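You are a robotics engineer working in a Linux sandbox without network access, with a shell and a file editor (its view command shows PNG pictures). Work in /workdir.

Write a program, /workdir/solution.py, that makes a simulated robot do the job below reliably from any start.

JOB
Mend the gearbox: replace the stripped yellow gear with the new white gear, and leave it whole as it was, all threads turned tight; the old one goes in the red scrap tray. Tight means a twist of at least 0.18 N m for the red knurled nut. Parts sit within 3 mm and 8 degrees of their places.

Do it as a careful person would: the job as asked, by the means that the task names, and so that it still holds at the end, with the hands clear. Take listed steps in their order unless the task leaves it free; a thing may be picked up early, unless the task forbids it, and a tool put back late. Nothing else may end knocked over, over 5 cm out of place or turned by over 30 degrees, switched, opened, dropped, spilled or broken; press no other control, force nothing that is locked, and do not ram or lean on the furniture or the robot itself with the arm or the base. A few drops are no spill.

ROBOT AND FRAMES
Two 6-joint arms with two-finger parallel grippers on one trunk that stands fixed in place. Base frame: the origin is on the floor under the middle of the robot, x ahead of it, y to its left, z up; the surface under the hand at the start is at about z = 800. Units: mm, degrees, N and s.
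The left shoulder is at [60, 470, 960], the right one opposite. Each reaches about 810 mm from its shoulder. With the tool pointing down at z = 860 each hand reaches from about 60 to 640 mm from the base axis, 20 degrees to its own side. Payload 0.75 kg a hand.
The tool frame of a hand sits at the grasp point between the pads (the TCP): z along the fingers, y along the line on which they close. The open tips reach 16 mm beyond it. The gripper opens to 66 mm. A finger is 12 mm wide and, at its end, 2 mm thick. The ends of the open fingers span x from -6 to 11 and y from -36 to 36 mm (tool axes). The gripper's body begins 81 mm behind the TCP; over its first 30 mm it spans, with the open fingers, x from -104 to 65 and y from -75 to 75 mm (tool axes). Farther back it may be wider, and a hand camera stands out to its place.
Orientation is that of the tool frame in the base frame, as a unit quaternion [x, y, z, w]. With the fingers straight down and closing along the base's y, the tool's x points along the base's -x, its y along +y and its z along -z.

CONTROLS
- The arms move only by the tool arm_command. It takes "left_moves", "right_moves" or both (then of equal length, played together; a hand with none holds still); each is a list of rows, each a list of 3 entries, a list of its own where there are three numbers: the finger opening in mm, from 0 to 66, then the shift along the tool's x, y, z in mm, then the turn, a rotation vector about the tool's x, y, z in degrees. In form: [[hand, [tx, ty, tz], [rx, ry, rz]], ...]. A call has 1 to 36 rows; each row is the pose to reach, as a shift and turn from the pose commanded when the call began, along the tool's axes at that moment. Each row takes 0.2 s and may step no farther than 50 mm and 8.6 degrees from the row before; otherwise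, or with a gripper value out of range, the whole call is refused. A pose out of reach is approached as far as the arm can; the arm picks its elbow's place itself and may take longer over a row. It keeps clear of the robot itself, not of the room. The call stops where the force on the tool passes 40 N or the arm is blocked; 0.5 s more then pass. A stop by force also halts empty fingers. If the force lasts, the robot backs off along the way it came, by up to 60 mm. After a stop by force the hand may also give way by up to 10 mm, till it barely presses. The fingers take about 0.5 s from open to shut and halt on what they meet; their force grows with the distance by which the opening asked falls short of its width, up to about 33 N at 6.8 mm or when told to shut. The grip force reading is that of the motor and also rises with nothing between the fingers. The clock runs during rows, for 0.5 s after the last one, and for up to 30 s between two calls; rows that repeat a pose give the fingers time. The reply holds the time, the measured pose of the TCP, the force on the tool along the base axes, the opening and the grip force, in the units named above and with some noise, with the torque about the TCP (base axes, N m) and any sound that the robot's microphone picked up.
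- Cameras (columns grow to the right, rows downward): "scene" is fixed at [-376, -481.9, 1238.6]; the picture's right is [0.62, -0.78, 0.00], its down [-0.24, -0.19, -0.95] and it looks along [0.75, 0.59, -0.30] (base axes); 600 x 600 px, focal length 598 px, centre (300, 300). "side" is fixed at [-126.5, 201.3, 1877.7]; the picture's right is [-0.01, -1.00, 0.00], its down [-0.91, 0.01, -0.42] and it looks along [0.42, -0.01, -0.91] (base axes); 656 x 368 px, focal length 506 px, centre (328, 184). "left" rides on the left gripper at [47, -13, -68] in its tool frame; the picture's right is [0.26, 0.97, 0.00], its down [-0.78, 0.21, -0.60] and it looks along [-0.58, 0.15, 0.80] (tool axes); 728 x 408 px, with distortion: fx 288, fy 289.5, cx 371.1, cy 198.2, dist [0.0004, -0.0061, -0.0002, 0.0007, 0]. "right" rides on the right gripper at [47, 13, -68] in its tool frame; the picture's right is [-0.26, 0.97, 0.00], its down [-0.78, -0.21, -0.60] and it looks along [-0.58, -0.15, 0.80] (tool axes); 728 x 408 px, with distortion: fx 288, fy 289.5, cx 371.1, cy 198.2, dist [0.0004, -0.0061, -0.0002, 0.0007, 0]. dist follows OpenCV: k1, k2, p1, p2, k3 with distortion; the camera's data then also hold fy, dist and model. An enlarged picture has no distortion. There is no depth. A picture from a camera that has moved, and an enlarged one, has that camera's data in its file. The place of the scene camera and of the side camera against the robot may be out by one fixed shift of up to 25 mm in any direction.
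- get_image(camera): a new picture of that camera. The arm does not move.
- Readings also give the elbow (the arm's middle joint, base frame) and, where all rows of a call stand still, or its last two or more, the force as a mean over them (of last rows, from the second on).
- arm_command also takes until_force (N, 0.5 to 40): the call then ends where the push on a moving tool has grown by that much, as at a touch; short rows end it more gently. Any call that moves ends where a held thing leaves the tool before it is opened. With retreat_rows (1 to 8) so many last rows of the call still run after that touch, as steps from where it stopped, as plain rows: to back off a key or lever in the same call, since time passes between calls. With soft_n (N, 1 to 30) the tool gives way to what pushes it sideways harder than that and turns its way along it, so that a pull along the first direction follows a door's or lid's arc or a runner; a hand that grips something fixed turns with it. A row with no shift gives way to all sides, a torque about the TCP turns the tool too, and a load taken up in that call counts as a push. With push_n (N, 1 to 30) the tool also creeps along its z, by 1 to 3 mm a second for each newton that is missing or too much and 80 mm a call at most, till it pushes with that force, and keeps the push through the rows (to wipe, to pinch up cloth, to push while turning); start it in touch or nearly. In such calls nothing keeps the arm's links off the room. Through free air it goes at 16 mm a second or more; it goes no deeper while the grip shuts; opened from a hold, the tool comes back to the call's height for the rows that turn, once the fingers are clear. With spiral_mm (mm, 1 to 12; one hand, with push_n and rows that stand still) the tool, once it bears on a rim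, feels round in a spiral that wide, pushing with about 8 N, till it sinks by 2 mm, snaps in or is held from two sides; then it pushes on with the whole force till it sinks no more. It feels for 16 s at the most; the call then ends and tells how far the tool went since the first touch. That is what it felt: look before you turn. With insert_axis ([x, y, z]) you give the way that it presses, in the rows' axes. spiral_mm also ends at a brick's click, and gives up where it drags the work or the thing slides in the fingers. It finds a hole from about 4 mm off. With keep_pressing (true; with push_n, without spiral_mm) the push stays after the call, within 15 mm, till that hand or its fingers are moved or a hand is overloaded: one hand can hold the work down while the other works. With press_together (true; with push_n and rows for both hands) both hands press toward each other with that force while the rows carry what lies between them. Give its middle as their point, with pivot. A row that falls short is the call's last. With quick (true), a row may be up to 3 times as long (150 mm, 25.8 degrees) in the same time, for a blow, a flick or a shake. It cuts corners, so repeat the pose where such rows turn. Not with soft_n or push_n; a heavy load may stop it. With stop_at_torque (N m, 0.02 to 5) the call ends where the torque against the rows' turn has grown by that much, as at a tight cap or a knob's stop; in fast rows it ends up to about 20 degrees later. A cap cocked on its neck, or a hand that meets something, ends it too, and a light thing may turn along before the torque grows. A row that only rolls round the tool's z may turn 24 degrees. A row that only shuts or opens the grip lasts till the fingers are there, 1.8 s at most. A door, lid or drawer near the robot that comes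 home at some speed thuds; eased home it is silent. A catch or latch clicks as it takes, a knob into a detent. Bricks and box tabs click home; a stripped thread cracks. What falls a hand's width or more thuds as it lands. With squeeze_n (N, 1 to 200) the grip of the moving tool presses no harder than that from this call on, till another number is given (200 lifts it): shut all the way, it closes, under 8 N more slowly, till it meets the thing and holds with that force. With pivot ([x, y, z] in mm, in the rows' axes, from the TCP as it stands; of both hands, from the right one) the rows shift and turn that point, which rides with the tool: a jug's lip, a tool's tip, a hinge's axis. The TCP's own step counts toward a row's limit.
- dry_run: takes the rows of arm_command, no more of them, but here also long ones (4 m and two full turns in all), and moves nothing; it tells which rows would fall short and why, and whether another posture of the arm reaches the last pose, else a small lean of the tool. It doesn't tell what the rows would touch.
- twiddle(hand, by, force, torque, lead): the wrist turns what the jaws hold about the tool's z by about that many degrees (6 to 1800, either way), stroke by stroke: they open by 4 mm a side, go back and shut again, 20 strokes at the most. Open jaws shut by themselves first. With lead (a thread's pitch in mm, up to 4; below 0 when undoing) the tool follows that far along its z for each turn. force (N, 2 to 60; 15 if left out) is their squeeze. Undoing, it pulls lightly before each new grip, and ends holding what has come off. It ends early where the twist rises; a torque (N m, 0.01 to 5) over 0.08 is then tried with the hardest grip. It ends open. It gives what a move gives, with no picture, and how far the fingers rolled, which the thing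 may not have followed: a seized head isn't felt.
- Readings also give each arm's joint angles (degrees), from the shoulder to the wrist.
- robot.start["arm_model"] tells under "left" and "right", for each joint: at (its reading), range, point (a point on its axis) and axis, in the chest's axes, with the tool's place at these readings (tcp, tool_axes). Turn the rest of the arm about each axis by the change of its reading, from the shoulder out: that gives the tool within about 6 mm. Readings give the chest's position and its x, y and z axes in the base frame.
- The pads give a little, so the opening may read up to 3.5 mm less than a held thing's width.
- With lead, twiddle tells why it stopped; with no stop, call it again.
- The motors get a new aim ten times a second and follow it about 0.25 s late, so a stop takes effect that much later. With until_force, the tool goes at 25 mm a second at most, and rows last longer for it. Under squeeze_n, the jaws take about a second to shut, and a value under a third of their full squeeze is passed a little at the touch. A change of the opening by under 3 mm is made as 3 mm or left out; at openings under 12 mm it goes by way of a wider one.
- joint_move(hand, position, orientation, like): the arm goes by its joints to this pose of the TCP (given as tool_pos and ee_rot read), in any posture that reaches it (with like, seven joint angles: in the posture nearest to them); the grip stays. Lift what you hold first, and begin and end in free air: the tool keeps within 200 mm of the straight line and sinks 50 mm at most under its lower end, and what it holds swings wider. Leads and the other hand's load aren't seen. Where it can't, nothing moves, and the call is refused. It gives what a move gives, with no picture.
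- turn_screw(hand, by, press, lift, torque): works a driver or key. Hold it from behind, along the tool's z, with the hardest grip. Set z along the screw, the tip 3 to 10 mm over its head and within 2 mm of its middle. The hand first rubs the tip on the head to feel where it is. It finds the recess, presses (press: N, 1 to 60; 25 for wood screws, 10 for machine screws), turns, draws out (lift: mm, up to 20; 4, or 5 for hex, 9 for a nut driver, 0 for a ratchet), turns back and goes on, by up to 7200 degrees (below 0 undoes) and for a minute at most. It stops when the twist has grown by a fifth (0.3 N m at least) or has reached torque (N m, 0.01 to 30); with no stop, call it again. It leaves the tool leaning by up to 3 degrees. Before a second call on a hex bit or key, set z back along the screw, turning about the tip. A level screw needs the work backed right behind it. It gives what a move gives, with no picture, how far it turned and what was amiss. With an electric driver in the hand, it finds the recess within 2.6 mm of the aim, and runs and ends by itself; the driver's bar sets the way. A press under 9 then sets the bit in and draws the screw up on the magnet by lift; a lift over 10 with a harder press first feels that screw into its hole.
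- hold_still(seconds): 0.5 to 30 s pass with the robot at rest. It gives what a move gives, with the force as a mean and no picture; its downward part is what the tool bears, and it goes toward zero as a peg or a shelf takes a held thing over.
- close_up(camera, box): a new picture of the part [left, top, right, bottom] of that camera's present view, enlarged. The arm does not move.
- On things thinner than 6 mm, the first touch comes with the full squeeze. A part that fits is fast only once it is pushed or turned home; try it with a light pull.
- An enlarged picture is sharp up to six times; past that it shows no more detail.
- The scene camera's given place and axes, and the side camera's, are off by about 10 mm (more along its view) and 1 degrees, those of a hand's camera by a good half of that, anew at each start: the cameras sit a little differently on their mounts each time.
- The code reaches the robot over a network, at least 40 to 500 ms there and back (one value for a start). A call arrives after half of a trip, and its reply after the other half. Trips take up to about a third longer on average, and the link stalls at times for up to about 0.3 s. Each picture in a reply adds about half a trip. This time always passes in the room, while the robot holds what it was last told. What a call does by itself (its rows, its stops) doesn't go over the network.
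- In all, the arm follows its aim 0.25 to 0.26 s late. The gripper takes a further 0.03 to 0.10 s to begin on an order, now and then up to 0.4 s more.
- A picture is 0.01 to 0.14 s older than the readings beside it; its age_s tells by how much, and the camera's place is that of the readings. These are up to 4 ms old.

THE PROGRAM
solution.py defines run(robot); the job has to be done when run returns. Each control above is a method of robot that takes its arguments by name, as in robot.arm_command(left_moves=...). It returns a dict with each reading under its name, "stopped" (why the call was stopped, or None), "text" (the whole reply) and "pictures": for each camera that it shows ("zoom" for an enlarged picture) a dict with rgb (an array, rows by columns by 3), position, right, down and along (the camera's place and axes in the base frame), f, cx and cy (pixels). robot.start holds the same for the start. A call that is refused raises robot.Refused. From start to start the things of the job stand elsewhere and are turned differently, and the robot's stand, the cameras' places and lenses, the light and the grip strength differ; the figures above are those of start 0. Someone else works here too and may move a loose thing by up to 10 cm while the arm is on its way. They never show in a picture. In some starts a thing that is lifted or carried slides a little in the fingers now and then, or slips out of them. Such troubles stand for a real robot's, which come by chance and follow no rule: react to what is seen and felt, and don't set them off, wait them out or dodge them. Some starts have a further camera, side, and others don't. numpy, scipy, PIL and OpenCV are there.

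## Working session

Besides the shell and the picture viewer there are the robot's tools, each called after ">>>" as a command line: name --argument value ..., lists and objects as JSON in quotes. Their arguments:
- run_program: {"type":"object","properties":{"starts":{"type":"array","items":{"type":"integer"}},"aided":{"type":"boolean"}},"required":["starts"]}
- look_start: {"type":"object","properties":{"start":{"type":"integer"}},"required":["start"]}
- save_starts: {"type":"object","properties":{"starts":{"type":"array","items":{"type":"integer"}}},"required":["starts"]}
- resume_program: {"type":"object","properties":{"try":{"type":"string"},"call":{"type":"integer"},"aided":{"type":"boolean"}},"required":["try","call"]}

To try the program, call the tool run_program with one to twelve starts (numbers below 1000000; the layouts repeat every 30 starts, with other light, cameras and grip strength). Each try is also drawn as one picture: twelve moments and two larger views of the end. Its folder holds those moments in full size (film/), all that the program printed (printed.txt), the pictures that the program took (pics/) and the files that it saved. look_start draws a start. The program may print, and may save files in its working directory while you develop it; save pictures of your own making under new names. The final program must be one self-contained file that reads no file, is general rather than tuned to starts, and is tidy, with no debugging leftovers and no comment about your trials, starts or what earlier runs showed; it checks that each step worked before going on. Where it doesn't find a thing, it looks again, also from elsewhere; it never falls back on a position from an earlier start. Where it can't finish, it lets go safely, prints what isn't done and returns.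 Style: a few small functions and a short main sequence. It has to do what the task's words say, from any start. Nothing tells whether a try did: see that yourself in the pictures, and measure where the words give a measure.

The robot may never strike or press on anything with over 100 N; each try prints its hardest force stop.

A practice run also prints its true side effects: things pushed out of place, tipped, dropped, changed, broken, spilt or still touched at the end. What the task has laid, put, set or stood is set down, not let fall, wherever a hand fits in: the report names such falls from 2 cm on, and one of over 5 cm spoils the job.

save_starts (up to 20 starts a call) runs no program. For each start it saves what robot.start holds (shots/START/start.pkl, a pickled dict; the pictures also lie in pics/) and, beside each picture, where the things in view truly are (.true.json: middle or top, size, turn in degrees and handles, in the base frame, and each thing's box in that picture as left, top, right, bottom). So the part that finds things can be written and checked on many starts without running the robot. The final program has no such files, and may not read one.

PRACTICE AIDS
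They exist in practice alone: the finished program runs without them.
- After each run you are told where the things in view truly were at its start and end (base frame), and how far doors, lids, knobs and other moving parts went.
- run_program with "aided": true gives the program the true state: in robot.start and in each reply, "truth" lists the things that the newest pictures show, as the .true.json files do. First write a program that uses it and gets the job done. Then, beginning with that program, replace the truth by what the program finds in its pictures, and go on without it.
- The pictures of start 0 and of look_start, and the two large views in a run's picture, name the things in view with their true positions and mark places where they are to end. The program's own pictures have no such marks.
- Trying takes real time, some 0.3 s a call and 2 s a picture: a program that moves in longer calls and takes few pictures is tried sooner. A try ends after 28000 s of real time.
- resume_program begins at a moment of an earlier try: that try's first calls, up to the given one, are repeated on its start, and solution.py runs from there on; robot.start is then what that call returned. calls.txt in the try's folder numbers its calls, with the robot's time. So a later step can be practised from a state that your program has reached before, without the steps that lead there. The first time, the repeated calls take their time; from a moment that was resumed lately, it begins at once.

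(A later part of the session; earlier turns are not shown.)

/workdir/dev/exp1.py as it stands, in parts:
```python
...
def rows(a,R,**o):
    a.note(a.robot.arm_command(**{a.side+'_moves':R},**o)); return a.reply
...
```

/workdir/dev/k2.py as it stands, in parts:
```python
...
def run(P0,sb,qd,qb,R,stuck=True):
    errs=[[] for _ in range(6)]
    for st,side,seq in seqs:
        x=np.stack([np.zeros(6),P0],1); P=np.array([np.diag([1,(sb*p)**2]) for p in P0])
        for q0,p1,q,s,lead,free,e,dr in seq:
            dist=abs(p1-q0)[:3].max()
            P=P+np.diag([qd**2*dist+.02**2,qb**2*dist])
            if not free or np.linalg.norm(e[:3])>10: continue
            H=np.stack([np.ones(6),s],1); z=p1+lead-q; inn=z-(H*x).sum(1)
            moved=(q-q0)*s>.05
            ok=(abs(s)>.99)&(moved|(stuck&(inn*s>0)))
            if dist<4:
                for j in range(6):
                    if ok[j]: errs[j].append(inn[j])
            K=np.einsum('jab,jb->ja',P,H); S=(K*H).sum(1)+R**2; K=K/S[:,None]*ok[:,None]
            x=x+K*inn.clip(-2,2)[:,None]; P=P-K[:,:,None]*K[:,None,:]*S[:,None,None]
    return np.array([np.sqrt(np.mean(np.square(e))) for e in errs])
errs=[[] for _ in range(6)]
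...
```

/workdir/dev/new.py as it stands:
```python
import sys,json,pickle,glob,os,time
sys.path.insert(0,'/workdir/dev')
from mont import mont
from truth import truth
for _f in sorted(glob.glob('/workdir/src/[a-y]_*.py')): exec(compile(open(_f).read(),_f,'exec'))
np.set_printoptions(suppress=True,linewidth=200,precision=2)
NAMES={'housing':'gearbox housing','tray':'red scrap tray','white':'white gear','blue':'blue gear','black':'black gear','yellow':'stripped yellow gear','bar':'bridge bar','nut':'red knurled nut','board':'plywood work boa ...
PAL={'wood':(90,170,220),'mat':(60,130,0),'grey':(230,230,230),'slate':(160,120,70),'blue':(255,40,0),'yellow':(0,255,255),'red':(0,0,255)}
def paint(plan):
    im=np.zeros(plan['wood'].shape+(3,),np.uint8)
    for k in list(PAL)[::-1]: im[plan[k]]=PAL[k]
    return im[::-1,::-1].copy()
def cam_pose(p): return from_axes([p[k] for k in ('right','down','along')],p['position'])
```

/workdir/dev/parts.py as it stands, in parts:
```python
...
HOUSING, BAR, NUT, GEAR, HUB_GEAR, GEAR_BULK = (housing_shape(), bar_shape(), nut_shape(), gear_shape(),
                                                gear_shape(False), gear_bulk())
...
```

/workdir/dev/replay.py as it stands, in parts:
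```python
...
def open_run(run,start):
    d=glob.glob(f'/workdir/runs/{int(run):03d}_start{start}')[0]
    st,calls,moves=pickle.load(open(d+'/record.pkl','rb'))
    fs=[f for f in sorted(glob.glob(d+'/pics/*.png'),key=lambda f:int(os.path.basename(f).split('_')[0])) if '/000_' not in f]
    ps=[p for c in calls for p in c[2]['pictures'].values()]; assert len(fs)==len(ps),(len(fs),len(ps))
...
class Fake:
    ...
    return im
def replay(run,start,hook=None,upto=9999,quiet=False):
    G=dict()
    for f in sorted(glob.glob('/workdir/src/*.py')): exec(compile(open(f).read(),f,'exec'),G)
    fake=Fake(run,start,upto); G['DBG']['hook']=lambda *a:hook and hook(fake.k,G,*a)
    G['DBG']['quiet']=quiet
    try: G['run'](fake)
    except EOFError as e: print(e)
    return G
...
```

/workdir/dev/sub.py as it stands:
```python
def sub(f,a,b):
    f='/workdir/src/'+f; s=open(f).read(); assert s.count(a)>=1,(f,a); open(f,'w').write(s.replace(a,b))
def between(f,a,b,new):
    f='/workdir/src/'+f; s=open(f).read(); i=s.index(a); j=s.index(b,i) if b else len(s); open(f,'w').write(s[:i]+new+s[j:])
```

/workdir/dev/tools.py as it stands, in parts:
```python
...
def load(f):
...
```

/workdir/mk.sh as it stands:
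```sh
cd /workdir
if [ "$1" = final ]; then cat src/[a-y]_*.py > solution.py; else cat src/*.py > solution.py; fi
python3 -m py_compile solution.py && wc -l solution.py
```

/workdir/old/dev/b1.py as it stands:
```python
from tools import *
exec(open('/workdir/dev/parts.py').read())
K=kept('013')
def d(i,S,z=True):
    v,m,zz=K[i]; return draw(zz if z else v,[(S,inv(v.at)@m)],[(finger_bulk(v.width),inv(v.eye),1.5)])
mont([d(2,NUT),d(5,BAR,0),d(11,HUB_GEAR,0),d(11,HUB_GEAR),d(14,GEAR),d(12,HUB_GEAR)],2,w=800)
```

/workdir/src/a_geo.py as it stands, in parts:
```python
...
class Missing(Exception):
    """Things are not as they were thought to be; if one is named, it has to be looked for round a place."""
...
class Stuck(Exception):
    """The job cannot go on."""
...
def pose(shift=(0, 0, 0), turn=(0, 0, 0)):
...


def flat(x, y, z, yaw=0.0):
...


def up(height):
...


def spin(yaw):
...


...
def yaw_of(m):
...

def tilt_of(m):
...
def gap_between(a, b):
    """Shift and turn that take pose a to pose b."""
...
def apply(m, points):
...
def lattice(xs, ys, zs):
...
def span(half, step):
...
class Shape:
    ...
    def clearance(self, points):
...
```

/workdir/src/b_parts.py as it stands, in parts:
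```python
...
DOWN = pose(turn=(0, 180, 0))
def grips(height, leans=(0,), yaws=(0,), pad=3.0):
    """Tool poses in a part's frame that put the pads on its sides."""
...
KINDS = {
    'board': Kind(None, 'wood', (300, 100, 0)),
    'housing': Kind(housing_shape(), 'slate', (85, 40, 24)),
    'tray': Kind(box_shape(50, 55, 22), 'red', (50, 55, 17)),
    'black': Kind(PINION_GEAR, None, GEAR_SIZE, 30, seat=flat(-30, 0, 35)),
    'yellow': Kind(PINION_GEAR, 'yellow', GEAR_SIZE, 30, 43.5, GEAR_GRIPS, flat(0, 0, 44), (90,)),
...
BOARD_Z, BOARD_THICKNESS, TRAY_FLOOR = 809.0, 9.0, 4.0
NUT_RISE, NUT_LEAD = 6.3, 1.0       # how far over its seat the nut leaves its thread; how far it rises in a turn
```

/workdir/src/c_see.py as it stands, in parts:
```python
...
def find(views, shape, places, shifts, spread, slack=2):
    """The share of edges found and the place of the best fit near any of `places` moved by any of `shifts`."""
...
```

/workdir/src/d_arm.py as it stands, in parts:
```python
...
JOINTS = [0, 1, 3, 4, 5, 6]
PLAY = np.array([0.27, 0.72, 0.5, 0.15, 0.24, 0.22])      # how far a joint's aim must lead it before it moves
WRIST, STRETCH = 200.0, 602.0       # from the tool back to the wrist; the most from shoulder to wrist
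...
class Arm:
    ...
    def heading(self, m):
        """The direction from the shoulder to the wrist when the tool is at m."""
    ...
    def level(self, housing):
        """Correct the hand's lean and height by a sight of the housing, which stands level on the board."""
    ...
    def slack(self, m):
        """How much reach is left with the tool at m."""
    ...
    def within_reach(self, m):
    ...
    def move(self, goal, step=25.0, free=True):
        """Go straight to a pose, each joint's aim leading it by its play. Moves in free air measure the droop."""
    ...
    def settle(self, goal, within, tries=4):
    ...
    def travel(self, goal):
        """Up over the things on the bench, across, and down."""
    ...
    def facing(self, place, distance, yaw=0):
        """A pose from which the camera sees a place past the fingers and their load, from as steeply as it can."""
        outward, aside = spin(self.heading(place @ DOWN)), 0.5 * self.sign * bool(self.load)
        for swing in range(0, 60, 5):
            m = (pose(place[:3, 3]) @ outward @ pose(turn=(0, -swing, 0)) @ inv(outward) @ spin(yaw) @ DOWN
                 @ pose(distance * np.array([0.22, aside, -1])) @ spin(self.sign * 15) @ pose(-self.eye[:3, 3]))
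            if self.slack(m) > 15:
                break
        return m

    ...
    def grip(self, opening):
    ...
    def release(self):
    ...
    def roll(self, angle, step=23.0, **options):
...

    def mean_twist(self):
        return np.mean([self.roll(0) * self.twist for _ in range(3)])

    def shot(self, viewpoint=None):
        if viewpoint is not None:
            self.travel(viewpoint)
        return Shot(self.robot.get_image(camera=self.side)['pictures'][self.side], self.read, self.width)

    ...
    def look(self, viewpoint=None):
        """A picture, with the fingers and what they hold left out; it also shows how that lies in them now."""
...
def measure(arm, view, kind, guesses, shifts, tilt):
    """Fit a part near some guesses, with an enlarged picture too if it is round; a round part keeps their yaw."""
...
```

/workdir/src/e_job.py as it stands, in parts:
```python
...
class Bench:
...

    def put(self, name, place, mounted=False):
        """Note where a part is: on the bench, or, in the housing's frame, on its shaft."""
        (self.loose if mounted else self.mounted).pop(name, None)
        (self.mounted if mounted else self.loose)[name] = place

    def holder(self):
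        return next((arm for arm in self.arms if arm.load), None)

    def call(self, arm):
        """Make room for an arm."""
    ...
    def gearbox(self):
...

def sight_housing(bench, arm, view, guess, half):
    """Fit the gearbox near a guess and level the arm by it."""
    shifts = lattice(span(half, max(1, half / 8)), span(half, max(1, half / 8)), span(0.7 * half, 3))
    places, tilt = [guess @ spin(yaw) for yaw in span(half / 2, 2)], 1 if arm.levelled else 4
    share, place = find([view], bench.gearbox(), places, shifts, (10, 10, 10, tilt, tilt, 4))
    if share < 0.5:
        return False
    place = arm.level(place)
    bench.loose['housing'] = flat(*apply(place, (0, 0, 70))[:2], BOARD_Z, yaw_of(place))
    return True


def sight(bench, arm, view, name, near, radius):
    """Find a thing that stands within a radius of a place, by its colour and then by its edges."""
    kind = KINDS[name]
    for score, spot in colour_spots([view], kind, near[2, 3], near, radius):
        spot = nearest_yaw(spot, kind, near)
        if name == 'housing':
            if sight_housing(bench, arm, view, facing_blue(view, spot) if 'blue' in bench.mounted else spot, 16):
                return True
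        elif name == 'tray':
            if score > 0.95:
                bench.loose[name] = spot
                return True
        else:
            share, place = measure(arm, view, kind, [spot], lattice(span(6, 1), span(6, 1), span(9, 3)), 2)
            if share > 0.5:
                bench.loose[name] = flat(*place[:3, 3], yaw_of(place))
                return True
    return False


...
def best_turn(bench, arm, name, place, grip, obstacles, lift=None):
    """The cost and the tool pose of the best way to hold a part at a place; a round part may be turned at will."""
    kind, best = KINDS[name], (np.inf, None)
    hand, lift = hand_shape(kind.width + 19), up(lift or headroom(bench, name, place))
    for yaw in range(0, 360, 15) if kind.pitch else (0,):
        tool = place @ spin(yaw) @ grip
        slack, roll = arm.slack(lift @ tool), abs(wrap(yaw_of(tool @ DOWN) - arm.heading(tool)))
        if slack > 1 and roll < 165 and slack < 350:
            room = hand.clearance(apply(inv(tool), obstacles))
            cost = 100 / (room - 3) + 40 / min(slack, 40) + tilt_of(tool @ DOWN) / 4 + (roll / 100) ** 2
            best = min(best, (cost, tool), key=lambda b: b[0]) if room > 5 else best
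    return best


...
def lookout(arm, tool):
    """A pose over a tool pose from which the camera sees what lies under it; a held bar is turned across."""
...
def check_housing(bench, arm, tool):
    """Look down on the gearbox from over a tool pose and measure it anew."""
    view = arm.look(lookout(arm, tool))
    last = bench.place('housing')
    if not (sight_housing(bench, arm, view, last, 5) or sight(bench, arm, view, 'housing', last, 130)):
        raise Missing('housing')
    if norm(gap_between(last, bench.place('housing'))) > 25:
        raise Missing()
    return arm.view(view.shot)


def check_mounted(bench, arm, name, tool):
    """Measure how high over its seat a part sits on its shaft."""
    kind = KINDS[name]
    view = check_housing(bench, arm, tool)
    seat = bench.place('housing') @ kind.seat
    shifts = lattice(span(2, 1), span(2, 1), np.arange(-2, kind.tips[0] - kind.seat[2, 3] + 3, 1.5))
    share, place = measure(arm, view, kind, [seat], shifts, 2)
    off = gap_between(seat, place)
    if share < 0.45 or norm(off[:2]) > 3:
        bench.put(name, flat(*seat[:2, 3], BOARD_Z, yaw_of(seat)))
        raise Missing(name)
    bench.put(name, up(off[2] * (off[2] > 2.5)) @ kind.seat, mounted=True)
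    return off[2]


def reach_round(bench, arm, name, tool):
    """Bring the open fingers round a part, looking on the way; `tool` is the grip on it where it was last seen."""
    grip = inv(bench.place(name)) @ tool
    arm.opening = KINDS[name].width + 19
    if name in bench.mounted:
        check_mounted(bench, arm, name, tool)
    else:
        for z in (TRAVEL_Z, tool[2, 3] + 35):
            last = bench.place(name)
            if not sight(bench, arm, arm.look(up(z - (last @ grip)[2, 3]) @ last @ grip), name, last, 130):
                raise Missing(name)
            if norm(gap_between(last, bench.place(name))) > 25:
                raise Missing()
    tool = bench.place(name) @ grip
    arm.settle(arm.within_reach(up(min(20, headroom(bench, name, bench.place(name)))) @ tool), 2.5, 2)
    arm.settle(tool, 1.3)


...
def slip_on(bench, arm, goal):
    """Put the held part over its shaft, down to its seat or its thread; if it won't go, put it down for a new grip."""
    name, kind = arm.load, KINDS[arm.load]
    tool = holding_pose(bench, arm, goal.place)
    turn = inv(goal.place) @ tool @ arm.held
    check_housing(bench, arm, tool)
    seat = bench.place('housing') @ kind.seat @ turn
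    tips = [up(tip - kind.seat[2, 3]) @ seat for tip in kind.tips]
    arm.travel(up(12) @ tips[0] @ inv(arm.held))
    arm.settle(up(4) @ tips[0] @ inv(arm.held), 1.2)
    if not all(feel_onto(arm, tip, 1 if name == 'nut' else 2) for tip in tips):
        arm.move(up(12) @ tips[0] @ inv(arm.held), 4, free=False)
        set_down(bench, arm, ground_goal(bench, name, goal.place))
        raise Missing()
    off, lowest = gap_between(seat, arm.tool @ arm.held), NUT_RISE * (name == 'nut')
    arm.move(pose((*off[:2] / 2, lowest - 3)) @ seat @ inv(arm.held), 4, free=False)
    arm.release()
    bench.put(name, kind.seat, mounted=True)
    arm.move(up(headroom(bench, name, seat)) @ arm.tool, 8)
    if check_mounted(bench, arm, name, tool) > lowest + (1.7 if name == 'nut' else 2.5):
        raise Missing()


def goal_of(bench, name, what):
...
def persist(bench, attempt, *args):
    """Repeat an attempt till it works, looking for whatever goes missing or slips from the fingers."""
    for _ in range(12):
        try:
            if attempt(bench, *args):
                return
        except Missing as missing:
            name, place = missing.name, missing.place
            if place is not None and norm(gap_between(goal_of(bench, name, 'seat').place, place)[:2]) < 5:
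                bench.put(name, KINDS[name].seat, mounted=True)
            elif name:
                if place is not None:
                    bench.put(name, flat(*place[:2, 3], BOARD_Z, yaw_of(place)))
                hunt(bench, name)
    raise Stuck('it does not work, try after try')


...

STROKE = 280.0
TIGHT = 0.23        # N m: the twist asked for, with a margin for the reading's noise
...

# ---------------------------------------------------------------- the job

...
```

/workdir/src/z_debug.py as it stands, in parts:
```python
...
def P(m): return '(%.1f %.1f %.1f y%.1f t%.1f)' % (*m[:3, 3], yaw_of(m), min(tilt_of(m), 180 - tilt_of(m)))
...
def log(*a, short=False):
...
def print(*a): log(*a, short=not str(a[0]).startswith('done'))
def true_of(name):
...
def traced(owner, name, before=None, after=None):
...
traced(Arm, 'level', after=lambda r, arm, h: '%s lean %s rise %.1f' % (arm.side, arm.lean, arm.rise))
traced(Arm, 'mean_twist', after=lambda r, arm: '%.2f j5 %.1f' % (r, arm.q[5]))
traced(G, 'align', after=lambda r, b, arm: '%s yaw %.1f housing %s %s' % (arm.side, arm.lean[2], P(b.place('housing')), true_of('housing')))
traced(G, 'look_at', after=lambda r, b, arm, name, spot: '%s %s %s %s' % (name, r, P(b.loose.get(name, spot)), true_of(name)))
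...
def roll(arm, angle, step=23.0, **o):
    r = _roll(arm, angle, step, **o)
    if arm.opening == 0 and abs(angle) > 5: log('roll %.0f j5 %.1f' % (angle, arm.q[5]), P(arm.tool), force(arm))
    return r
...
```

```bash
cd /workdir/dev && sed -i 's/np.sqrt(np.mean(np.square(e)))/np.percentile(np.abs(e),68)/g' k2.py && python k2.py | head -8 && python - <<'E'
import pickle, numpy as np
np.set_printoptions(precision=2,suppress=True,linewidth=220,sign=' ',floatmode='fixed')
seqs=pickle.load(open('seqs.pkl','rb'))
st,side,seq=[s for s in seqs if s[0]==8 and s[1]=='right'][0]
N=np.array([.25,.62,.33,.07,.15,.17])
for q0,p1,q,s,lead,free,e,dr in seq[8:44]:
    J=[0,1,2,4]
    print('want',(p1-q0)[J],'got',(q-q0)[J],'d',(p1+lead-q-N*s)[J],'free' if free else '')
E
```

```text
now    [ 0.108  0.188  0.281  0.148  0.214  0.149]
(0, 0.05, 0, 0.12) [ 0.106  0.203  0.257  0.147  0.247  0.176]
(0, 0.03, 0, 0.12) [ 0.102  0.207  0.252  0.149  0.249  0.183]
(0, 0.08, 0, 0.12) [ 0.105  0.203  0.263  0.151  0.246  0.173]
(0, 0.02, 0, 0.15) [ 0.104  0.218  0.253  0.160  0.254  0.199]
(0.25, 0.05, 0, 0.12) [ 0.102  0.207  0.256  0.145  0.232  0.162]
(0.25, 0.03, 0, 0.15) [ 0.102  0.220  0.253  0.154  0.238  0.182]
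(0.25, 0.03, 0.005, 0.15) [ 0.101  0.206  0.261  0.147  0.230  0.179]
want [ -9.01 -21.68  33.87 -11.73] got [ -9.28 -22.44  34.38 -12.08] d [ 0.13 -0.23  0.10  0.20] free
want [  9.91  24.39 -38.27  14.54] got [ 10.06  24.77 -39.27  15.56] d [-0.06 -0.63  0.91 -0.74] free
want [ -0.16  -0.83  17.60 -17.16] got [ -0.17  -0.61  17.75 -17.38] d [-0.05 -0.75  0.85 -0.44] free
want [ 0.28  2.58 -1.70 -0.83] got [ 0.23  2.43 -1.58 -1.08] d [ 0.04 -0.51  0.44 -0.27] free
want [ 0.05  0.62  1.37 -1.70] got [ 0.07  0.53  1.73 -1.79] d [-0.01 -0.51  0.49 -0.33] free
want [-0.02  0.09 -0.36  0.09] got [ 0.03  0.35 -0.69  0.28] d [-0.07 -0.83  0.73 -0.40] free
want [-0.04 -0.27  0.16 -0.06] got [-0.07 -0.03  0.22 -0.08] d [ 0.00 -1.10  0.78 -0.42] free
want [ 0.03 -0.25 -0.06  0.03] got [ 0.03 -0.09 -0.00 -0.39] d [ 0.01 -1.00  0.42  0.10] free
want [ 0.01 -0.15 -0.06  0.41] got [-0.05 -0.06 -0.34  0.60] d [ 0.05 -0.99  0.77 -0.32] free
want [-0.09 -0.02 -0.17  0.10] got [-0.18 -0.05 -0.17  0.20] d [ 0.07 -0.84  0.57 -0.29] free
want [-0.00  0.34 -0.12  0.18] got [-0.00  0.21 -0.21  0.39] d [ 0.02 -0.60  0.67 -0.43] free
want [-0.00  0.13  0.10 -0.21] got [ 0.04  0.07  0.66 -0.39] d [-0.02 -0.63  0.38 -0.28] free
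want [-0.04  0.06 -0.56  0.18] got [-0.02  0.01 -0.57  0.01] d [-0.01 -0.62  0.43 -0.06] free
want [-0.02  0.26  0.01 -0.01] got [-0.00  0.25  0.20 -0.02] d [-0.00 -0.66  0.45 -0.32] free
want [-0.71  1.12 -7.32  6.25] got [-0.76  1.03 -7.43  6.48] d [ 0.05 -0.58  0.48 -0.45] free
want [-0.07 -3.70  6.52 -2.47] got [-0.11 -3.86  6.97 -2.53] d [ 0.06 -0.68  0.30 -0.42] free
want [ 0.56  2.53 -2.95  0.23] got [ 0.59  2.52 -3.18  0.31] d [ 0.05 -0.58  0.50 -0.36] free
want [-0.02  0.51  2.24 -2.58] got [ 0.00  0.49  2.41 -2.60] d [ 0.01 -0.56  0.50 -0.47] free
want [-0.00 -0.47 -2.05  2.55] got [ 0.01 -0.51 -2.09  2.19] d [ 0.03 -0.74  0.32  0.06] 
want [-14.48  -4.02   5.58  -1.38] got [-14.61  -4.23   5.46  -1.82] d [ 0.15 -0.56  0.41  0.14] free
want [ -1.10   4.72   8.50 -13.17] got [ -0.97   4.79   8.73 -13.11] d [-0.04 -0.56  0.45 -0.36] free
want [-0.12  2.57  1.51 -4.44] got [-0.06  2.09  1.44 -3.87] d [-0.04 -0.03  0.65 -0.89] 
want [-0.05 -2.74 -2.17  5.00] got [ 0.02 -2.77 -1.96  4.78] d [-0.04 -0.69  0.03  0.08] free
want [  0.02  -2.64 -44.11  46.82] got [  0.10  -2.79 -44.37  46.89] d [-0.04 -0.35  0.43 -0.14] free
want [-11.32 -66.29  81.73 -13.70] got [-11.90 -67.61  83.12 -14.40] d [ 0.54  0.73 -0.69  0.58] free
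want [ 25.60  67.72 -82.14  15.01] got [ 26.11  69.03 -84.28  16.22] d [-0.04 -0.66  1.40 -0.78] free
want [ -0.53  -5.03  41.72 -37.06] got [ -0.61  -5.03  42.65 -37.53] d [ 0.10 -0.39  0.26 -0.24] free
want [ 0.63  2.71  2.09 -5.27] got [ 0.82  2.85  2.02 -5.31] d [-0.06 -0.53  0.55 -0.32] free
want [-0.19  1.11  1.87 -3.01] got [-0.15  1.02  2.01 -3.24] d [-0.04 -0.36  0.38 -0.11] free
want [ 0.03 -2.41 -4.32  6.75] got [ 0.08 -2.46 -4.10  6.72] d [-0.04 -0.57 -0.09 -0.05] 
want [-0.02 -0.59 -2.26  2.96] got [ 0.01 -0.50 -2.28  2.76] d [-0.03 -0.71  0.15  0.11] free
want [ -7.29 -20.88  32.61 -11.84] got [ -7.37 -21.64  33.29 -12.14] d [ 0.06  0.11 -0.20  0.10] free
want [ -1.20   7.57   7.32 -14.63] got [ -1.26   7.74   7.29 -14.63] d [ 0.09 -0.14  0.07 -0.01] free
want [ 0.06  3.58  1.56 -5.28] got [ 0.17  3.23  1.19 -4.63] d [-0.02  0.30  0.43 -0.66] 
want [-0.03 -3.97 -1.86  5.88] got [-0.00 -4.08 -2.07  5.82] d [ 0.04 -0.15 -0.06  0.24] free
want [-0.01 -6.62 -6.78 13.46] got [ 0.04 -6.80 -6.80 13.48] d [ 0.03 -0.03 -0.18  0.18] free
```

```bash
cd /workdir; for s in 1 3 5 6 10 12; do echo == $s; grep -E " held |take .* tool|MISSING|STOPPED.*(left the|slip|held)" runs/021_start$s/log.txt | awk '{ if ($2=="held") {printf "%s:%s%s,%s,%s t%s ", $1,substr($3,1,2),$4,$5,$6,substr($8,2)} else {print ""; printf "%s ", substr($0,1,90)} }' | cut -c1-700; echo; done
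```

```text
== 1

 95  take nut left tool (398.7 49.3 915.4 y94.9 t0.0) T(398 47 896 y-149 t0 @95) 109:nu(-2.2,0.3,17.7 t0.6) 
115  take bar left tool (398.8 45.9 898.0 y95.0 t0.0) T(398 47 881 y-85 t0 @115) 130:ba(3.4,0.1,17.2 t0.1) 
136  take blue left tool (400.0 22.1 878.5 y-85.1 t0.0) T(401 17 862 y-85 t0 @136) 153:bl(3.9,0.2,20.2 t0.2) 
159  take yellow right tool (399.4 48.3 869.9 y-85.3 t15.0) T(398 47 853 y-85 t0 @159) 
170   STOPPED stopped in row 7 (right hand): the held thing left the tool; the commanded p 
170   MISSING yellow [('send', 555), ('command', 548)] 
170  take yellow right tool (396.6 51.7 869.9 y-100.4 t15.0) T(398 46 859 y-88 t0 @170) 183:ye(4.4,-0.1,15.8 t14.5) 187:ye(4.4,-0.2,16.0 t14.6) 
193  take white left tool (430.9 237.2 825.5 y165.0 t0.0) T(433 236 809 y9 t0 @193) 210:wh(2.6,0.1,18.0 t0.1) 
219  take blue left tool (327.4 196.0 824.3 y89.4 t0.0) T(327 198 809 y91 t0 @219) 235:bl(3.8,0.2,16.8 t0.5) 
253  take bar left tool (312.7 -31.8 825.3 y89.3 t0.0) T(312 -31 809 y-91 t0 @253) 268:ba(3.1,0.1,18.1 t0.4) 
278  take nut left tool (330.2 270.6 828.1 y179.2 t0.0) T(330 269 809 y-64 t0 @278) 293:nu(1.3,0.1,20.6 t0.5) 
612   STOPPED stopped in row 4 (left hand): the held thing left the tool; the commanded po 

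== 3

 85  take nut left tool (394.3 45.5 917.2 y130.9 t0.0) T(393 43 896 y-131 t0 @85) 99:nu(-0.0,0.0,18.5 t0.4) 
105  take bar left tool (395.5 43.1 898.0 y115.7 t0.0) T(394 43 881 y-64 t0 @105) 116:ba(3.5,0.1,18.0 t0.2) 
122  take blue left tool (408.2 17.6 878.7 y115.8 t5.0) T(407 16 862 y-64 t0 @122) 
130   STOPPED stopped in row 7 (left hand): the held thing left the tool; the commanded po 
130   MISSING blue [('send', 555), ('command', 548)] 
130  take blue left tool (408.3 16.8 878.7 y115.6 t5.0) T(406 16 862 y-65 t0 @130) 144:bl(1.5,0.1,14.6 t4.7) 
150  take yellow right tool (394.3 45.6 869.9 y-79.4 t15.0) T(393 43 853 y-64 t0 @150) 164:ye(4.9,-0.0,17.0 t15.0) 168:ye(4.8,-0.1,17.2 t15.0) 
174  take white left tool (320.9 247.2 825.5 y165.0 t0.0) T(317 246 809 y-169 t0 @174) 192:wh(3.5,0.1,16.5 t0.2) 
201  take blue left tool (394.7 232.4 824.8 y177.5 t5.0) T(392 230 809 y-4 t0 @201) 215:bl(3.1,0.1,17.2 t5.0) 
225  take bar left tool (452.8 226.2 825.9 y87.2 t0.0) T(452 227 809 y-93 t0 @225) 236:ba(4.0,0.0,17.7 t0.3) 
245  take nut left tool (309.3 -40.1 828.3 y117.4 t0.0) T(308 -44 809 y-146 t0 @245) 262:nu(-0.8,0.0,18.3 t0.5) 

== 5

106  take nut left tool (317.4 21.4 915.6 y107.2 t0.0) T(321 26 896 y-137 t0 @106) 116:nu(0.3,0.2,19.8 t0.4) 
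122  take bar right tool (316.9 24.6 898.0 y-72.9 t0.0) T(321 26 881 y-73 t0 @122) 137:ba(2.8,-0.1,15.4 t0.1) 
143  take blue right tool (327.0 0.1 878.5 y-73.4 t0.0) T(330 -2 862 y-73 t0 @143) 156:bl(2.6,-0.2,17.5 t0.0) 
162  take yellow right tool (318.6 29.0 869.5 y-73.5 t0.0) T(321 26 853 y-73 t0 @162) 176:ye(3.1,-0.2,17.5 t0.1) 180:ye(3.1,-0.2,17.6 t0.1) 184:ye(3.1,-0.2,17.6 t0.2) 188:ye(3.2,-0.1,17.5 t0.2) 192:ye(3.1,-0.2,17.6 t0.2) 196:ye(3.1,-0.2,17.7 t0.2) 200:ye(3.1,-0.1,17.6 t0.2) 204:ye(3.1,-0.2,17.6 t0.2) 208:ye(3.1,-0.2,17.6 t0.2) 212:ye(3.0,-0.2,17.8 t0.3) 215:ye(3.1,-0.2,17.8 t0.4) 219:ye(3.1,-0.2,17.6 t0.2) 223:ye(3.1,-0.2,17.8 t0.4) 227:ye(3.1,-0.2,17.5 t0.2) 231:ye(3.0,-0.2,18.0 t0.3) 235:ye(3.1,-0.2,17.5 t0.2) 239:ye(3.0,-0.2,17.9 t0.2) 

== 6

126  take nut right tool (307.8 -186.2 915.8 y-136.7 t0.0) T(307 -191 896 y-143 t0 @126) 139:nu(2.1,-0.3,20.3 t1.7) 
145  take bar right tool (308.1 -182.8 898.0 y-77.1 t0.0) T(308 -190 881 y-77 t0 @145) 158:ba(2.3,-0.3,18.6 t0.5) 
164  take blue right tool (314.1 -212.4 878.5 y-76.8 t0.0) T(315 -220 862 y-77 t0 @164) 176:bl(2.0,-0.3,17.4 t0.1) 
182  take yellow right tool (305.8 -182.8 869.2 y-76.7 t5.0) T(308 -190 853 y-77 t0 @182) 198:ye(0.7,-0.2,16.6 t5.2) 202:ye(0.7,-0.2,16.6 t5.2) 206:ye(0.7,-0.2,16.6 t5.3) 210:ye(0.7,-0.2,16.5 t5.4) 214:ye(0.7,-0.2,16.6 t5.2) 218:ye(0.6,-0.3,16.7 t5.2) 222:ye(0.7,-0.2,16.6 t5.2) 226:ye(0.7,-0.2,16.7 t5.1) 230:ye(0.9,-0.2,17.4 t5.3) 234:ye(0.8,-0.2,17.5 t5.4) 238:ye(0.9,-0.2,17.4 t5.3) 242:ye(0.5,-0.3,17.7 t5.1) 246:ye(1.0,-0.2,18.7 t2.4) 250:ye(1.0,-0.2,18.9 t2.2) 254:ye(1.6,-0.2,22.0 t3.4) 258:ye(1.5,-0.2,22.3 t3.6) 262:ye(1.6,-0.2,22.0 t3.4) 
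264   STOPPED stopped in row 5 (right hand): the held thing left the tool; the commanded p 
264   MISSING yellow [('send', 555), ('command', 548)] 
271  take yellow left tool (310.6 -41.7 825.4 y89.0 t5.0) T(312 -44 809 y119 t0 @271) 292:ye(3.9,0.1,16.7 t6.3) 

== 10

107  take nut left tool (402.5 61.2 915.4 y76.5 t0.0) T(402 65 896 y-171 t0 @107) 118:nu(0.1,0.1,19.7 t0.2) 
124  take bar left tool (402.0 59.1 898.0 y76.2 t0.0) T(402 65 881 y-103 t0 @124) 135:ba(1.7,0.2,16.7 t0.5) 
141  take blue left tool (396.3 35.8 878.5 y-103.8 t0.0) T(395 36 862 y-103 t0 @141) 156:bl(3.3,0.1,17.7 t0.1) 
162  take yellow right tool (401.5 60.1 869.8 y-103.3 t20.0) T(402 65 853 y-103 t0 @162) 179:ye(4.8,-0.1,16.8 t19.7) 183:ye(4.9,-0.1,16.7 t19.7) 187:ye(4.8,-0.1,16.8 t19.6) 191:ye(4.9,-0.1,16.7 t19.6) 195:ye(4.8,-0.1,16.8 t19.7) 199:ye(4.7,-0.2,16.9 t19.6) 202:ye(4.8,-0.2,16.9 t19.7) 206:ye(4.9,-0.1,16.7 t19.7) 210:ye(4.9,-0.1,16.8 t20.1) 214:ye(4.9,-0.1,16.7 t19.7) 218:ye(4.8,-0.2,17.0 t19.7) 222:ye(4.9,-0.1,16.8 t19.7) 226:ye(4.8,-0.2,17.0 t20.0) 230:ye(4.9,-0.1,16.7 t19.7) 234:ye(4.9,-0.1,16.8 t20.0) 238:ye(4.8,-0.2,17.0 t19.8) 

== 12

103  take nut right tool (345.3 -59.4 916.1 y-121.3 t0.0) T(343 -57 896 y-173 t0 @103) 114:nu(-0.9,-0.2,18.8 t0.5) 
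120  take bar right tool (345.7 -56.5 898.0 y-106.2 t0.0) T(344 -57 881 y-106 t0 @120) 132:ba(2.1,-0.2,19.2 t0.4) 
138  take blue right tool (337.3 -85.1 878.5 y-106.1 t0.0) T(335 -86 862 y-106 t0 @138) 151:bl(2.2,-0.2,16.6 t0.2) 
157  take yellow right tool (345.2 -56.1 869.5 y-106.3 t0.0) T(343 -57 853 y-106 t0 @157) 169:ye(2.0,-0.1,15.8 t0.2) 173:ye(2.0,-0.1,15.8 t0.2) 177:ye(2.0,-0.1,15.8 t0.2) 181:ye(2.0,-0.1,16.2 t0.3) 185:ye(2.0,-0.1,16.2 t0.2) 189:ye(1.9,-0.2,16.4 t0.3) 193:ye(2.0,-0.1,16.2 t0.2) 197:ye(2.0,-0.1,16.3 t0.2) 201:ye(2.0,-0.1,16.2 t0.2) 205:ye(1.9,-0.2,16.4 t0.3) 209:ye(2.0,-0.1,16.2 t0.2) 213:ye(1.9,-0.2,16.5 t0.0) 217:ye(2.0,-0.1,16.2 t0.2) 221:ye(2.0,-0.2,16.5 t0.1) 225:ye(2.0,-0.1,16.2 t0.2) 229:ye(1.9,-0.2,16.5 t0.2) 233:ye(2.0,-0.1,16.2 t0.2) 237:ye(2.1,-0.1,16.2 t0.2) 
```

```bash
cd /workdir/dev && python - <<'E'
from replay import *
for st in (1,3,8,11,13,14):
    d,s0,calls,moves=open_run(21,st); passes=[]; idle=[]; gf=0
    for n,kw,r in calls:
        if n!='arm_command': continue
        side='left' if 'left_moves' in kw else 'right'; rows=kw[side+'_moves']; a=rows[-1][2][2]
        if r['stopped'] and 'torque' in r['stopped']: passes.append([])
        elif a==4 and rows[-1][0]==0: passes[-1].append(r[side+'_moment'][2]); gf=r[side+'_gripper_force']
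        elif a==12: idle.append(r[side+'_moment'][2])
    print(st,'grip',gf,'idle',np.round(np.mean(idle),2),np.round(np.std(idle),2),'top2',[round(np.mean(sorted(p)[-2:]),2) for p in passes if p])
    print('    ',passes[0] if passes[0] else passes[1])
E
```

```text
1 grip 33.1 idle 0.08 0.02 top2 [np.float64(0.45), np.float64(0.37), np.float64(0.35), np.float64(0.5), np.float64(0.39), np.float64(0.32), np.float64(0.48), np.float64(0.47)]
     [0.32, 0.33, 0.38, 0.42, 0.45, 0.45, 0.39, 0.23]
3 grip 33.6 idle 0.07 0.0 top2 [np.float64(0.41), np.float64(0.46), np.float64(0.44), np.float64(0.45), np.float64(0.41), np.float64(0.48)]
     [0.26, 0.3, 0.38, 0.39, 0.4, 0.41, 0.41, 0.33]
8 grip 33.3 idle 0.08 0.01 top2 [np.float64(0.39), np.float64(0.42), np.float64(0.45), np.float64(0.36), np.float64(0.41), np.float64(0.36), np.float64(0.38), np.float64(0.38)]
     [0.27, 0.12, 0.33, 0.34, 0.35, 0.25, 0.43, 0.2]
11 grip 33.5 idle 0.08 0.02 top2 [np.float64(0.44), np.float64(0.38), np.float64(0.45), np.float64(0.41), np.float64(0.42), np.float64(0.4), np.float64(0.36), np.float64(0.33), np.float64(0.31), np.float64(0.41), np.float64(0.42), np.float64(0.28)]
     [0.31, 0.37, 0.4, 0.44, 0.44, 0.42, 0.23, 0.36]
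13 grip 33.4 idle 0.07 0.04 top2 [np.float64(0.46), np.float64(0.48)]
     [0.27, 0.32, 0.33, 0.48, 0.45, 0.42, 0.38, 0.12]
14 grip 33.2 idle 0.07 0.01 top2 [np.float64(0.32), np.float64(0.46), np.float64(0.5)]
     [0.28, 0.09, 0.18, 0.19, 0.3, 0.32, 0.33, 0.13]
```

```bash
cd /workdir && cp -r src dev/src_v3 && python - <<'E'
import sys; sys.path.insert(0,'dev')
from sub import *
sub('d_arm.py',"[0.27, 0.72, 0.5, 0.15, 0.24, 0.22]","[0.25, 0.65, 0.37, 0.08, 0.17, 0.18]")
between('d_arm.py',"        outward, aside = spin(","            if self.slack(m) > 15",'''        outward, eye = spin(self.heading(place @ DOWN)), (0.33, -0.65 * self.sign, -1) if self.load else (0.22, 0, -1)
        for swing in range(0, 60, 5):
            m = (pose(place[:3, 3]) @ outward @ pose(turn=(0, -swing, 0)) @ inv(outward) @ spin(yaw) @ DOWN
                 @ pose(distance * np.array(eye)) @ spin(self.sign * 15) @ pose(-self.eye[:3, 3]))
''')
between('d_arm.py',"    def mean_twist","    def shot",'''    def twists(self, count):
        """Roll on in small steps; yields the twist that each one took."""
        for _ in range(count):
            self.roll(4)
            yield self.twist

''')
sub('b_parts.py',"NUT_RISE, NUT_LEAD = 6.3, 1.0 ","NUT_RISE, NUT_LEAD = 6.0, 1.0 ")
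between('e_job.py',"def sight_housing","def sight(",'''def fit_gearbox(bench, arm, view, guess, half):
    shifts = lattice(span(half, half / 8), span(half, half / 8), span(0.7 * half, 3))
    places, tilt = [guess @ spin(yaw) for yaw in span(half / 2, 2)], 1 if arm.levelled else 4
    return find([view], bench.gearbox(), places, shifts, (10, 10, 10, tilt, tilt, 4))


def sight_housing(bench, arm, view, guess):
    """Fit the gearbox near a guess and level the arm by it."""
    share, place = fit_gearbox(bench, arm, view, guess, 16)
    if share < 0.5:
        return False
    place = arm.level(place)
    bench.loose['housing'] = flat(*apply(place, (0, 0, 70))[:2], BOARD_Z, yaw_of(place))
    return True


''')
sub('e_job.py',"else spot, 16):","else spot):")
sub('e_job.py',"sight_housing(bench, arm, view, last, 5)","sight_housing(bench, arm, view, last)")
between('e_job.py',"        if slack > 1 and roll < 165","    return best",'''        room = hand.clearance(apply(inv(tool), obstacles)) if 1 < slack < 350 and roll < 165 else 0
        if room > 5:
            cost = 100 / (room - 3) + 40 / min(slack, 40) + tilt_of(tool @ DOWN) / 4 + (roll / 100) ** 2
            best = min(best, (cost, tool), key=lambda b: b[0])
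''')
between('e_job.py',"def check_mounted","def reach_round",'''def check_mounted(bench, arm, name, tool):
    """Measure how high over its seat a part sits on its shaft, from a second side if need be."""
    kind = KINDS[name]
    shifts = lattice(span(2, 1), span(2, 1), np.arange(-2, kind.tips[0] - kind.seat[2, 3] + 3, 1.5))
    for yaw in (0, 90):
        view = check_housing(bench, arm, tool @ spin(yaw))
        seat = bench.place('housing') @ kind.seat
        share, place = measure(arm, view, kind, [seat], shifts, 2)
        off = gap_between(seat, place)
        if share > 0.45 and norm(off[:2]) < 3:
            bench.put(name, up(off[2] * (off[2] > 2.5)) @ kind.seat, mounted=True)
            arm.travel(lookout(arm, tool))
            return off[2]
    bench.put(name, flat(*seat[:2, 3], BOARD_Z, yaw_of(seat)))
    raise Missing(name)


''')
between('e_job.py',"STROKE = 280.0","# ---------------------------------------------------------------- the job",'''NUT, NUT_GRIP = KINDS['nut'], grips(19.5, pad=0)[0]
STROKE = 290.0
TIGHT = 0.24        # N m: the twist asked for, with a margin for the reading's noise


def hand_on_nut(bench):
    """Bring open fingers upright round the nut; returns their arm and the nut's height over its seat."""
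    seat, obstacles = goal_of(bench, 'nut', 'seat').place, bench.obstacles('nut')
    ways = [(*best_turn(bench, arm, 'nut', seat, NUT_GRIP, obstacles, 5), arm) for arm in bench.arms]
    _, tool, arm = min(ways, key=lambda way: way[0])
    if tool is None:
        raise Stuck('no hand reaches the nut')
    arm.opening = 40
    height = check_mounted(bench, bench.call(arm), 'nut', tool)
    arm.settle(bench.place('nut') @ inv(seat) @ tool, 2.5, 2)
    return arm, height


def grip_nut(bench, arm, roll):
    """Open, roll the wrist to an angle, centre the fingers on the nut as the camera shows it, and shut them."""
    arm.grip(40)
    arm.roll(roll - arm.q[5])
    last = bench.place('nut')
    share, place = measure(arm, arm.look(), NUT, [last], lattice(span(7, 1), span(7, 1), span(3, 1.5)), 2)
    if share < 0.45:
        raise Missing()
    bench.loose['housing'] = pose(gap_between(last, place)[:3] * [1, 1, 0]) @ bench.place('housing')
    arm.settle(flat(*bench.place('nut')[:3, 3], yaw_of(arm.tool @ DOWN)) @ NUT_GRIP, 1.2)
    arm.grip(0)
    if abs(arm.width - NUT.width) > 2:
        arm.grip(40)
        raise Missing()


def turn_nut(bench, arm, angle, step, **options):
    """Turn the nut with a new grip, keeping count of its height; tells whether it turned all the way."""
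    grip_nut(bench, arm, -np.sign(angle) * STROKE / 2 - 15)
    before = arm.q[5]
    done = arm.roll(angle, step, **options)
    height = bench.mounted['nut'][2, 3] - NUT.seat[2, 3] + (before - arm.q[5]) / 360 * NUT_LEAD
    bench.put('nut', up(np.clip(height, 0, NUT_RISE)) @ NUT.seat, mounted=True)
    return done


def lift_nut(bench, arm):
    """Lift the gripped nut a little, and keep it if the gearbox stays behind."""
    start, place = arm.tool, bench.place('nut')
    arm.load, arm.held = 'nut', inv(start) @ place
    bench.put('nut', place)
    arm.move(up(8) @ start, 2, free=False)
    view = arm.look()
    share, housing = fit_gearbox(bench, arm, view, bench.place('housing'), 12)
    if share > 0.5 and gap_between(housing @ NUT.seat, arm.tool @ arm.held)[2] > NUT_RISE + 3:
        return True
    arm.move(start, 2, free=False)
    arm.release()
    bench.put('nut', up(NUT_RISE) @ NUT.seat, mounted=True)
    return False


def unscrew(bench):
    """Break the nut loose and run it off; the last stroke spans the thread's end and keeps its grip."""
    if 'nut' not in bench.mounted:
        return True
    arm, height = hand_on_nut(bench)
    angle = max(NUT_RISE - height * (height > 1), 0) / NUT_LEAD * 360 + STROKE / 2 - 25
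    count = int(np.ceil(angle / STROKE))
    turn_nut(bench, arm, -25, 5)
    if all(turn_nut(bench, arm, -angle / count, 23, stop_at_torque=0.17) for _ in range(count)):
        return lift_nut(bench, arm)
    arm.grip(40)
    return False


def tighten(bench):
    """Run the nut down till it bears, then turn on in small steps; tells whether it is down and tight."""
    if 'nut' not in bench.mounted:
        persist(bench, carry, 'nut', 'seat')
    arm, height = hand_on_nut(bench)
    friction, best = np.mean(list(arm.twists(3))), [0, 0]
    if not all(turn_nut(bench, arm, STROKE, 9, stop_at_torque=0.12) for _ in range(int(height / NUT_LEAD * 360 / STROKE + 4))):
        for twist in arm.twists(9):
            best = sorted(best + [twist - friction])[1:]
            if np.mean(best) > TIGHT + 0.06:
                break
    arm.grip(45)
    return np.mean(best) > TIGHT and check_mounted(bench, arm, 'nut', arm.tool) < 1.7


''')
sub('z_debug.py',"traced(Arm, 'mean_twist', after=lambda r, arm: '%.2f j5 %.1f' % (r, arm.q[5]))\n","traced(G, 'grip_nut', after=lambda r, b, arm, roll: 'nut %s off %s %s' % (P(b.place('nut')), gap_between(b.place('nut') @ NUT_GRIP, arm.tool)[:3], true_of('nut')))\ntraced(G, 'lift_nut', lambda b, arm: true_of('nut'), lambda r, b, arm: '%s %s %s' % (r, true_of('nut'), true_of('housing')))\n")
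sub('z_debug.py',"    if arm.opening == 0 and abs(angle) > 5:","    if angle == 4: log('twist %.2f j5 %.1f w%.1f' % (arm.twist, arm.q[5], arm.width))\n    if arm.opening == 0 and abs(angle) > 5:")
E
grep -n "NUT_RISE" src/*.py
```

```text
src/b_parts.py:110:NUT_RISE, NUT_LEAD = 6.0, 1.0       # how far over its seat the nut leaves its thread; how far it rises in a turn
src/e_job.py:383:    off, lowest = gap_between(seat, arm.tool @ arm.held), NUT_RISE * (name == 'nut')
src/e_job.py:473:    bench.put('nut', up(np.clip(height, 0, NUT_RISE)) @ NUT.seat, mounted=True)
src/e_job.py:485:    if share > 0.5 and gap_between(housing @ NUT.seat, arm.tool @ arm.held)[2] > NUT_RISE + 3:
src/e_job.py:489:    bench.put('nut', up(NUT_RISE) @ NUT.seat, mounted=True)
src/e_job.py:498:    angle = max(NUT_RISE - height * (height > 1), 0) / NUT_LEAD * 360 + STROKE / 2 - 25
```

```bash
cd /workdir && python - <<'E'
import sys; sys.path.insert(0,'dev')
from sub import *
between('e_job.py',"    def put(self","    def holder",'''    def put(self, name, place):
        """Note that a part is off its shaft, and where."""
        self.mounted.pop(name, None)
        self.loose[name] = place

    def mount(self, name, height=0.0):
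        """Note that a part is on its shaft, and how high over its seat."""
        self.loose.pop(name, None)
        self.mounted[name] = up(height) @ KINDS[name].seat

    def height(self, name):
        return self.mounted[name][2, 3] - KINDS[name].seat[2, 3]

''')
sub('e_job.py',"            bench.put(name, up(off[2] * (off[2] > 2.5)) @ kind.seat, mounted=True)\n","            if abs(off[2] - bench.height(name)) > 2.5:\n                bench.mount(name, off[2])\n")
sub('e_job.py',"    bench.put(name, kind.seat, mounted=True)\n","    bench.mount(name, lowest)\n")
sub('e_job.py',"bench.put(name, KINDS[name].seat, mounted=True)","bench.mount(name)")
between('e_job.py',"    height = bench.mounted['nut'][2, 3]","    return done","    bench.mount('nut', np.clip(bench.height('nut') + (before - arm.q[5]) / 360 * NUT_LEAD, 0, NUT_RISE))\n")
sub('e_job.py',"    bench.put('nut', up(NUT_RISE) @ NUT.seat, mounted=True)\n","    bench.mount('nut', NUT_RISE - 0.4 * NUT_LEAD)\n")
between('e_job.py',"    arm, height = hand_on_nut(bench)\n    angle","    count =","    arm = hand_on_nut(bench)\n    angle = max(NUT_RISE - bench.height('nut'), 0) / NUT_LEAD * 360 + STROKE / 2 - 25\n")
between('e_job.py',"    arm, height = hand_on_nut(bench)\n    friction","        for twist in",'''    arm = hand_on_nut(bench)
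    friction, best = np.mean(list(arm.twists(3))), [0, 0]
    count = int(bench.height('nut') / NUT_LEAD * 360 / STROKE + 4)
    if not all(turn_nut(bench, arm, STROKE, 9, stop_at_torque=0.12) for _ in range(count)):
''')
between('e_job.py',"    height = check_mounted(bench, bench.call(arm), 'nut', tool)","def grip_nut",'''    check_mounted(bench, bench.call(arm), 'nut', tool)
    tool = bench.place('nut') @ inv(seat) @ tool
    arm.move(arm.within_reach(up(12) @ tool), 10)
    arm.move(tool, 8)
    return arm


''')
sub('e_job.py',"returns their arm and the nut's height over its seat.","returns their arm.")
E
grep -n "mounted=True" src/*.py; sh mk.sh; cd dev; cat b1.py | head -30; for s in 7 13 5; do python replay.py 21 $s 2>&1 | grep -E "box|diverged" | head -12; done
```

```text
1339 solution.py
# collect all fits of a run into a pickle: (call, name, views' data, place)
from replay import *
run,start=sys.argv[1:3]; upto=int(sys.argv[3])
out=[]
def hook(k,G,views,shape,r):
    out.append((k,G['name_of'](shape),[(v.shot.picture,v.at,v.clear.copy()) for v in views if hasattr(v,'shot')],r))
replay(run,start,hook,upto,quiet=True)
pickle.dump(out,open(f'/tmp/fits_{run}_{start}.pkl','wb'))
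print(len(out))
  9  find -> box 0.95 (245.6 166.0 1068.7 y165.0 t9.7) d[-4.  -4.2  1.4]
 12  find -> box 0.95 (316.2 -29.6 813.4 y-96.9 t5.4) d[-3.8  0.4  4.4]
 14  find -> box 0.95 (335.6 -12.4 809.2 y-96.0 t0.4) d[-0.4  1.6  0.2]
 23  find -> box 0.95 (239.5 -163.4 1079.7 y-164.6 t10.3) d[-9.4  7.2  9.4]
 26  find -> box 0.89 (340.5 5.9 810.9 y-100.5 t3.0) d[-1.5 -0.1  1.9]
 28  find -> box 0.83 (329.3 2.2 809.9 y-100.1 t0.1) d[-0.7 -1.8  0.9]
 31   find -> box 0.96 (329.9 2.2 809.0 y-99.8 t0.1) d[ 0.2 -0.3 -0. ]
diverged at 36
  9  find -> box 0.98 (242.6 164.2 1078.1 y164.7 t10.3) d[-5.8 -7.   6.3]
 12  find -> box 0.91 (362.2 157.4 810.6 y-80.5 t2.5) d[-3.8 -0.6  1.6]
 14  find -> box 0.87 (371.2 155.3 807.7 y-80.4 t0.1) d[-0.8  1.3 -1.3]
 23  find -> box 0.99 (251.1 -173.7 1077.5 y-164.7 t10.3) d[ 3.3 -3.9  5.7]
 26  find -> box 0.91 (369.8 157.8 816.4 y-78.9 t1.6) d[ 1.8 -4.2  7.4]
 28  find -> box 0.88 (362.5 152.3 806.0 y-79.0 t0.3) d[ 8.5  2.3 -3. ]
 33   find -> box 0.98 (372.8 156.4 811.0 y-79.9 t0.2) d[4.5 3.8 2. ]
diverged at 38
  9  find -> box 0.97 (243.0 177.2 1073.9 y165.0 t10.4) d[-6.2  4.8  1.9]
 12  find -> box 0.89 (318.6 14.5 809.6 y-72.1 t2.0) d[-1.4  0.5  0.6]
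 14  find -> box 0.92 (319.3 21.8 809.3 y-71.9 t0.3) d[-0.7  1.8  0.3]
 23  find -> box 0.95 (244.0 -170.6 1071.1 y-164.4 t10.2) d[-5.7 -2.4 -0.7]
 26  find -> box 0.92 (310.7 32.4 813.5 y-73.2 t3.0) d[-3.3 -1.6  4.5]
 28  find -> box 0.88 (320.0 26.9 807.5 y-73.6 t0.6) d[ 2.  -1.1 -1.5]
 33   find -> box 0.95 (317.7 21.5 809.3 y-72.9 t0.3) d[-1.3 -4.2  0.3]
diverged at 38
```

```bash
cd /workdir/dev && nproc && sed -i "s#def replay(run,start,hook=None,upto=9999,quiet=False):#def replay(run,start,hook=None,upto=9999,quiet=False,src='/workdir/src'):#; s#glob.glob('/workdir/src/\*.py')#glob.glob(src+'/*.py')#" replay.py && cat > b2.py <<'E'
# dump all gearbox fits (v3 replay): view, shape, guess, result
from replay import *
import replay as R
run,start=sys.argv[1:3]
out=[]
G=dict()
for f in sorted(glob.glob('/workdir/dev/src_v3/*.py')): exec(compile(open(f).read(),f,'exec'),G)
fake=Fake(run,start); G['DBG']['hook']=lambda *a:None; G['DBG']['quiet']=True
f0=G['find']
def find2(views,shape,places,shifts,spread,*a):
    r=f0(views,shape,places,shifts,spread,*a)
    if spread[0]==10: out.append((fake.k,views[0].shot.picture['file'],{k:v for k,v in views[0].shot.picture.items() if k!='rgb'},views[0].at,np.packbits(views[0].clear),shape.edges,shape.solids,places[len(places)//2],spread,abs(shifts).max(),r))
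    return r
G['find']=find2
try: G['run'](fake)
except EOFError as e: print(e)
pickle.dump(out,open(f'/workdir/dev/hf_{run}_{start}.pkl','wb')); print(start,len(out))
E
export OMP_NUM_THREADS=1 OPENBLAS_NUM_THREADS=1; time (echo 1 3 5 6 7 8 9 10 11 12 13 14 | xargs -n1 -P4 python b2.py 21)
```

```text
2
5 10
6 10
1 29
3 26
9 6
7 7
8 28
10 10
Still running in the background as job /tmp/bash_jobs.1000/658f4373661c (pid 5646)./workdir/dev/src_v3/e_job.py:192: RuntimeWarning: divide by zero encountered in scalar divide
  cost = 100 / (room - 3) + 40 / min(slack, 40) + tilt_of(tool @ DOWN) / 4 + (roll / 100) ** 2
```

```bash
cd /workdir/dev; cat /tmp/bash_jobs.1000/658f4373661c/stdout /tmp/bash_jobs.1000/658f4373661c/rc; ls hf_*
```

```text
2
5 10
6 10
1 29
3 26
9 6
7 7
8 28
10 10
hf_21_1.pkl
hf_21_10.pkl
hf_21_3.pkl
hf_21_5.pkl
hf_21_6.pkl
hf_21_7.pkl
hf_21_8.pkl
hf_21_9.pklcat: /tmp/bash_jobs.1000/658f4373661c/rc: No such file or directory
```

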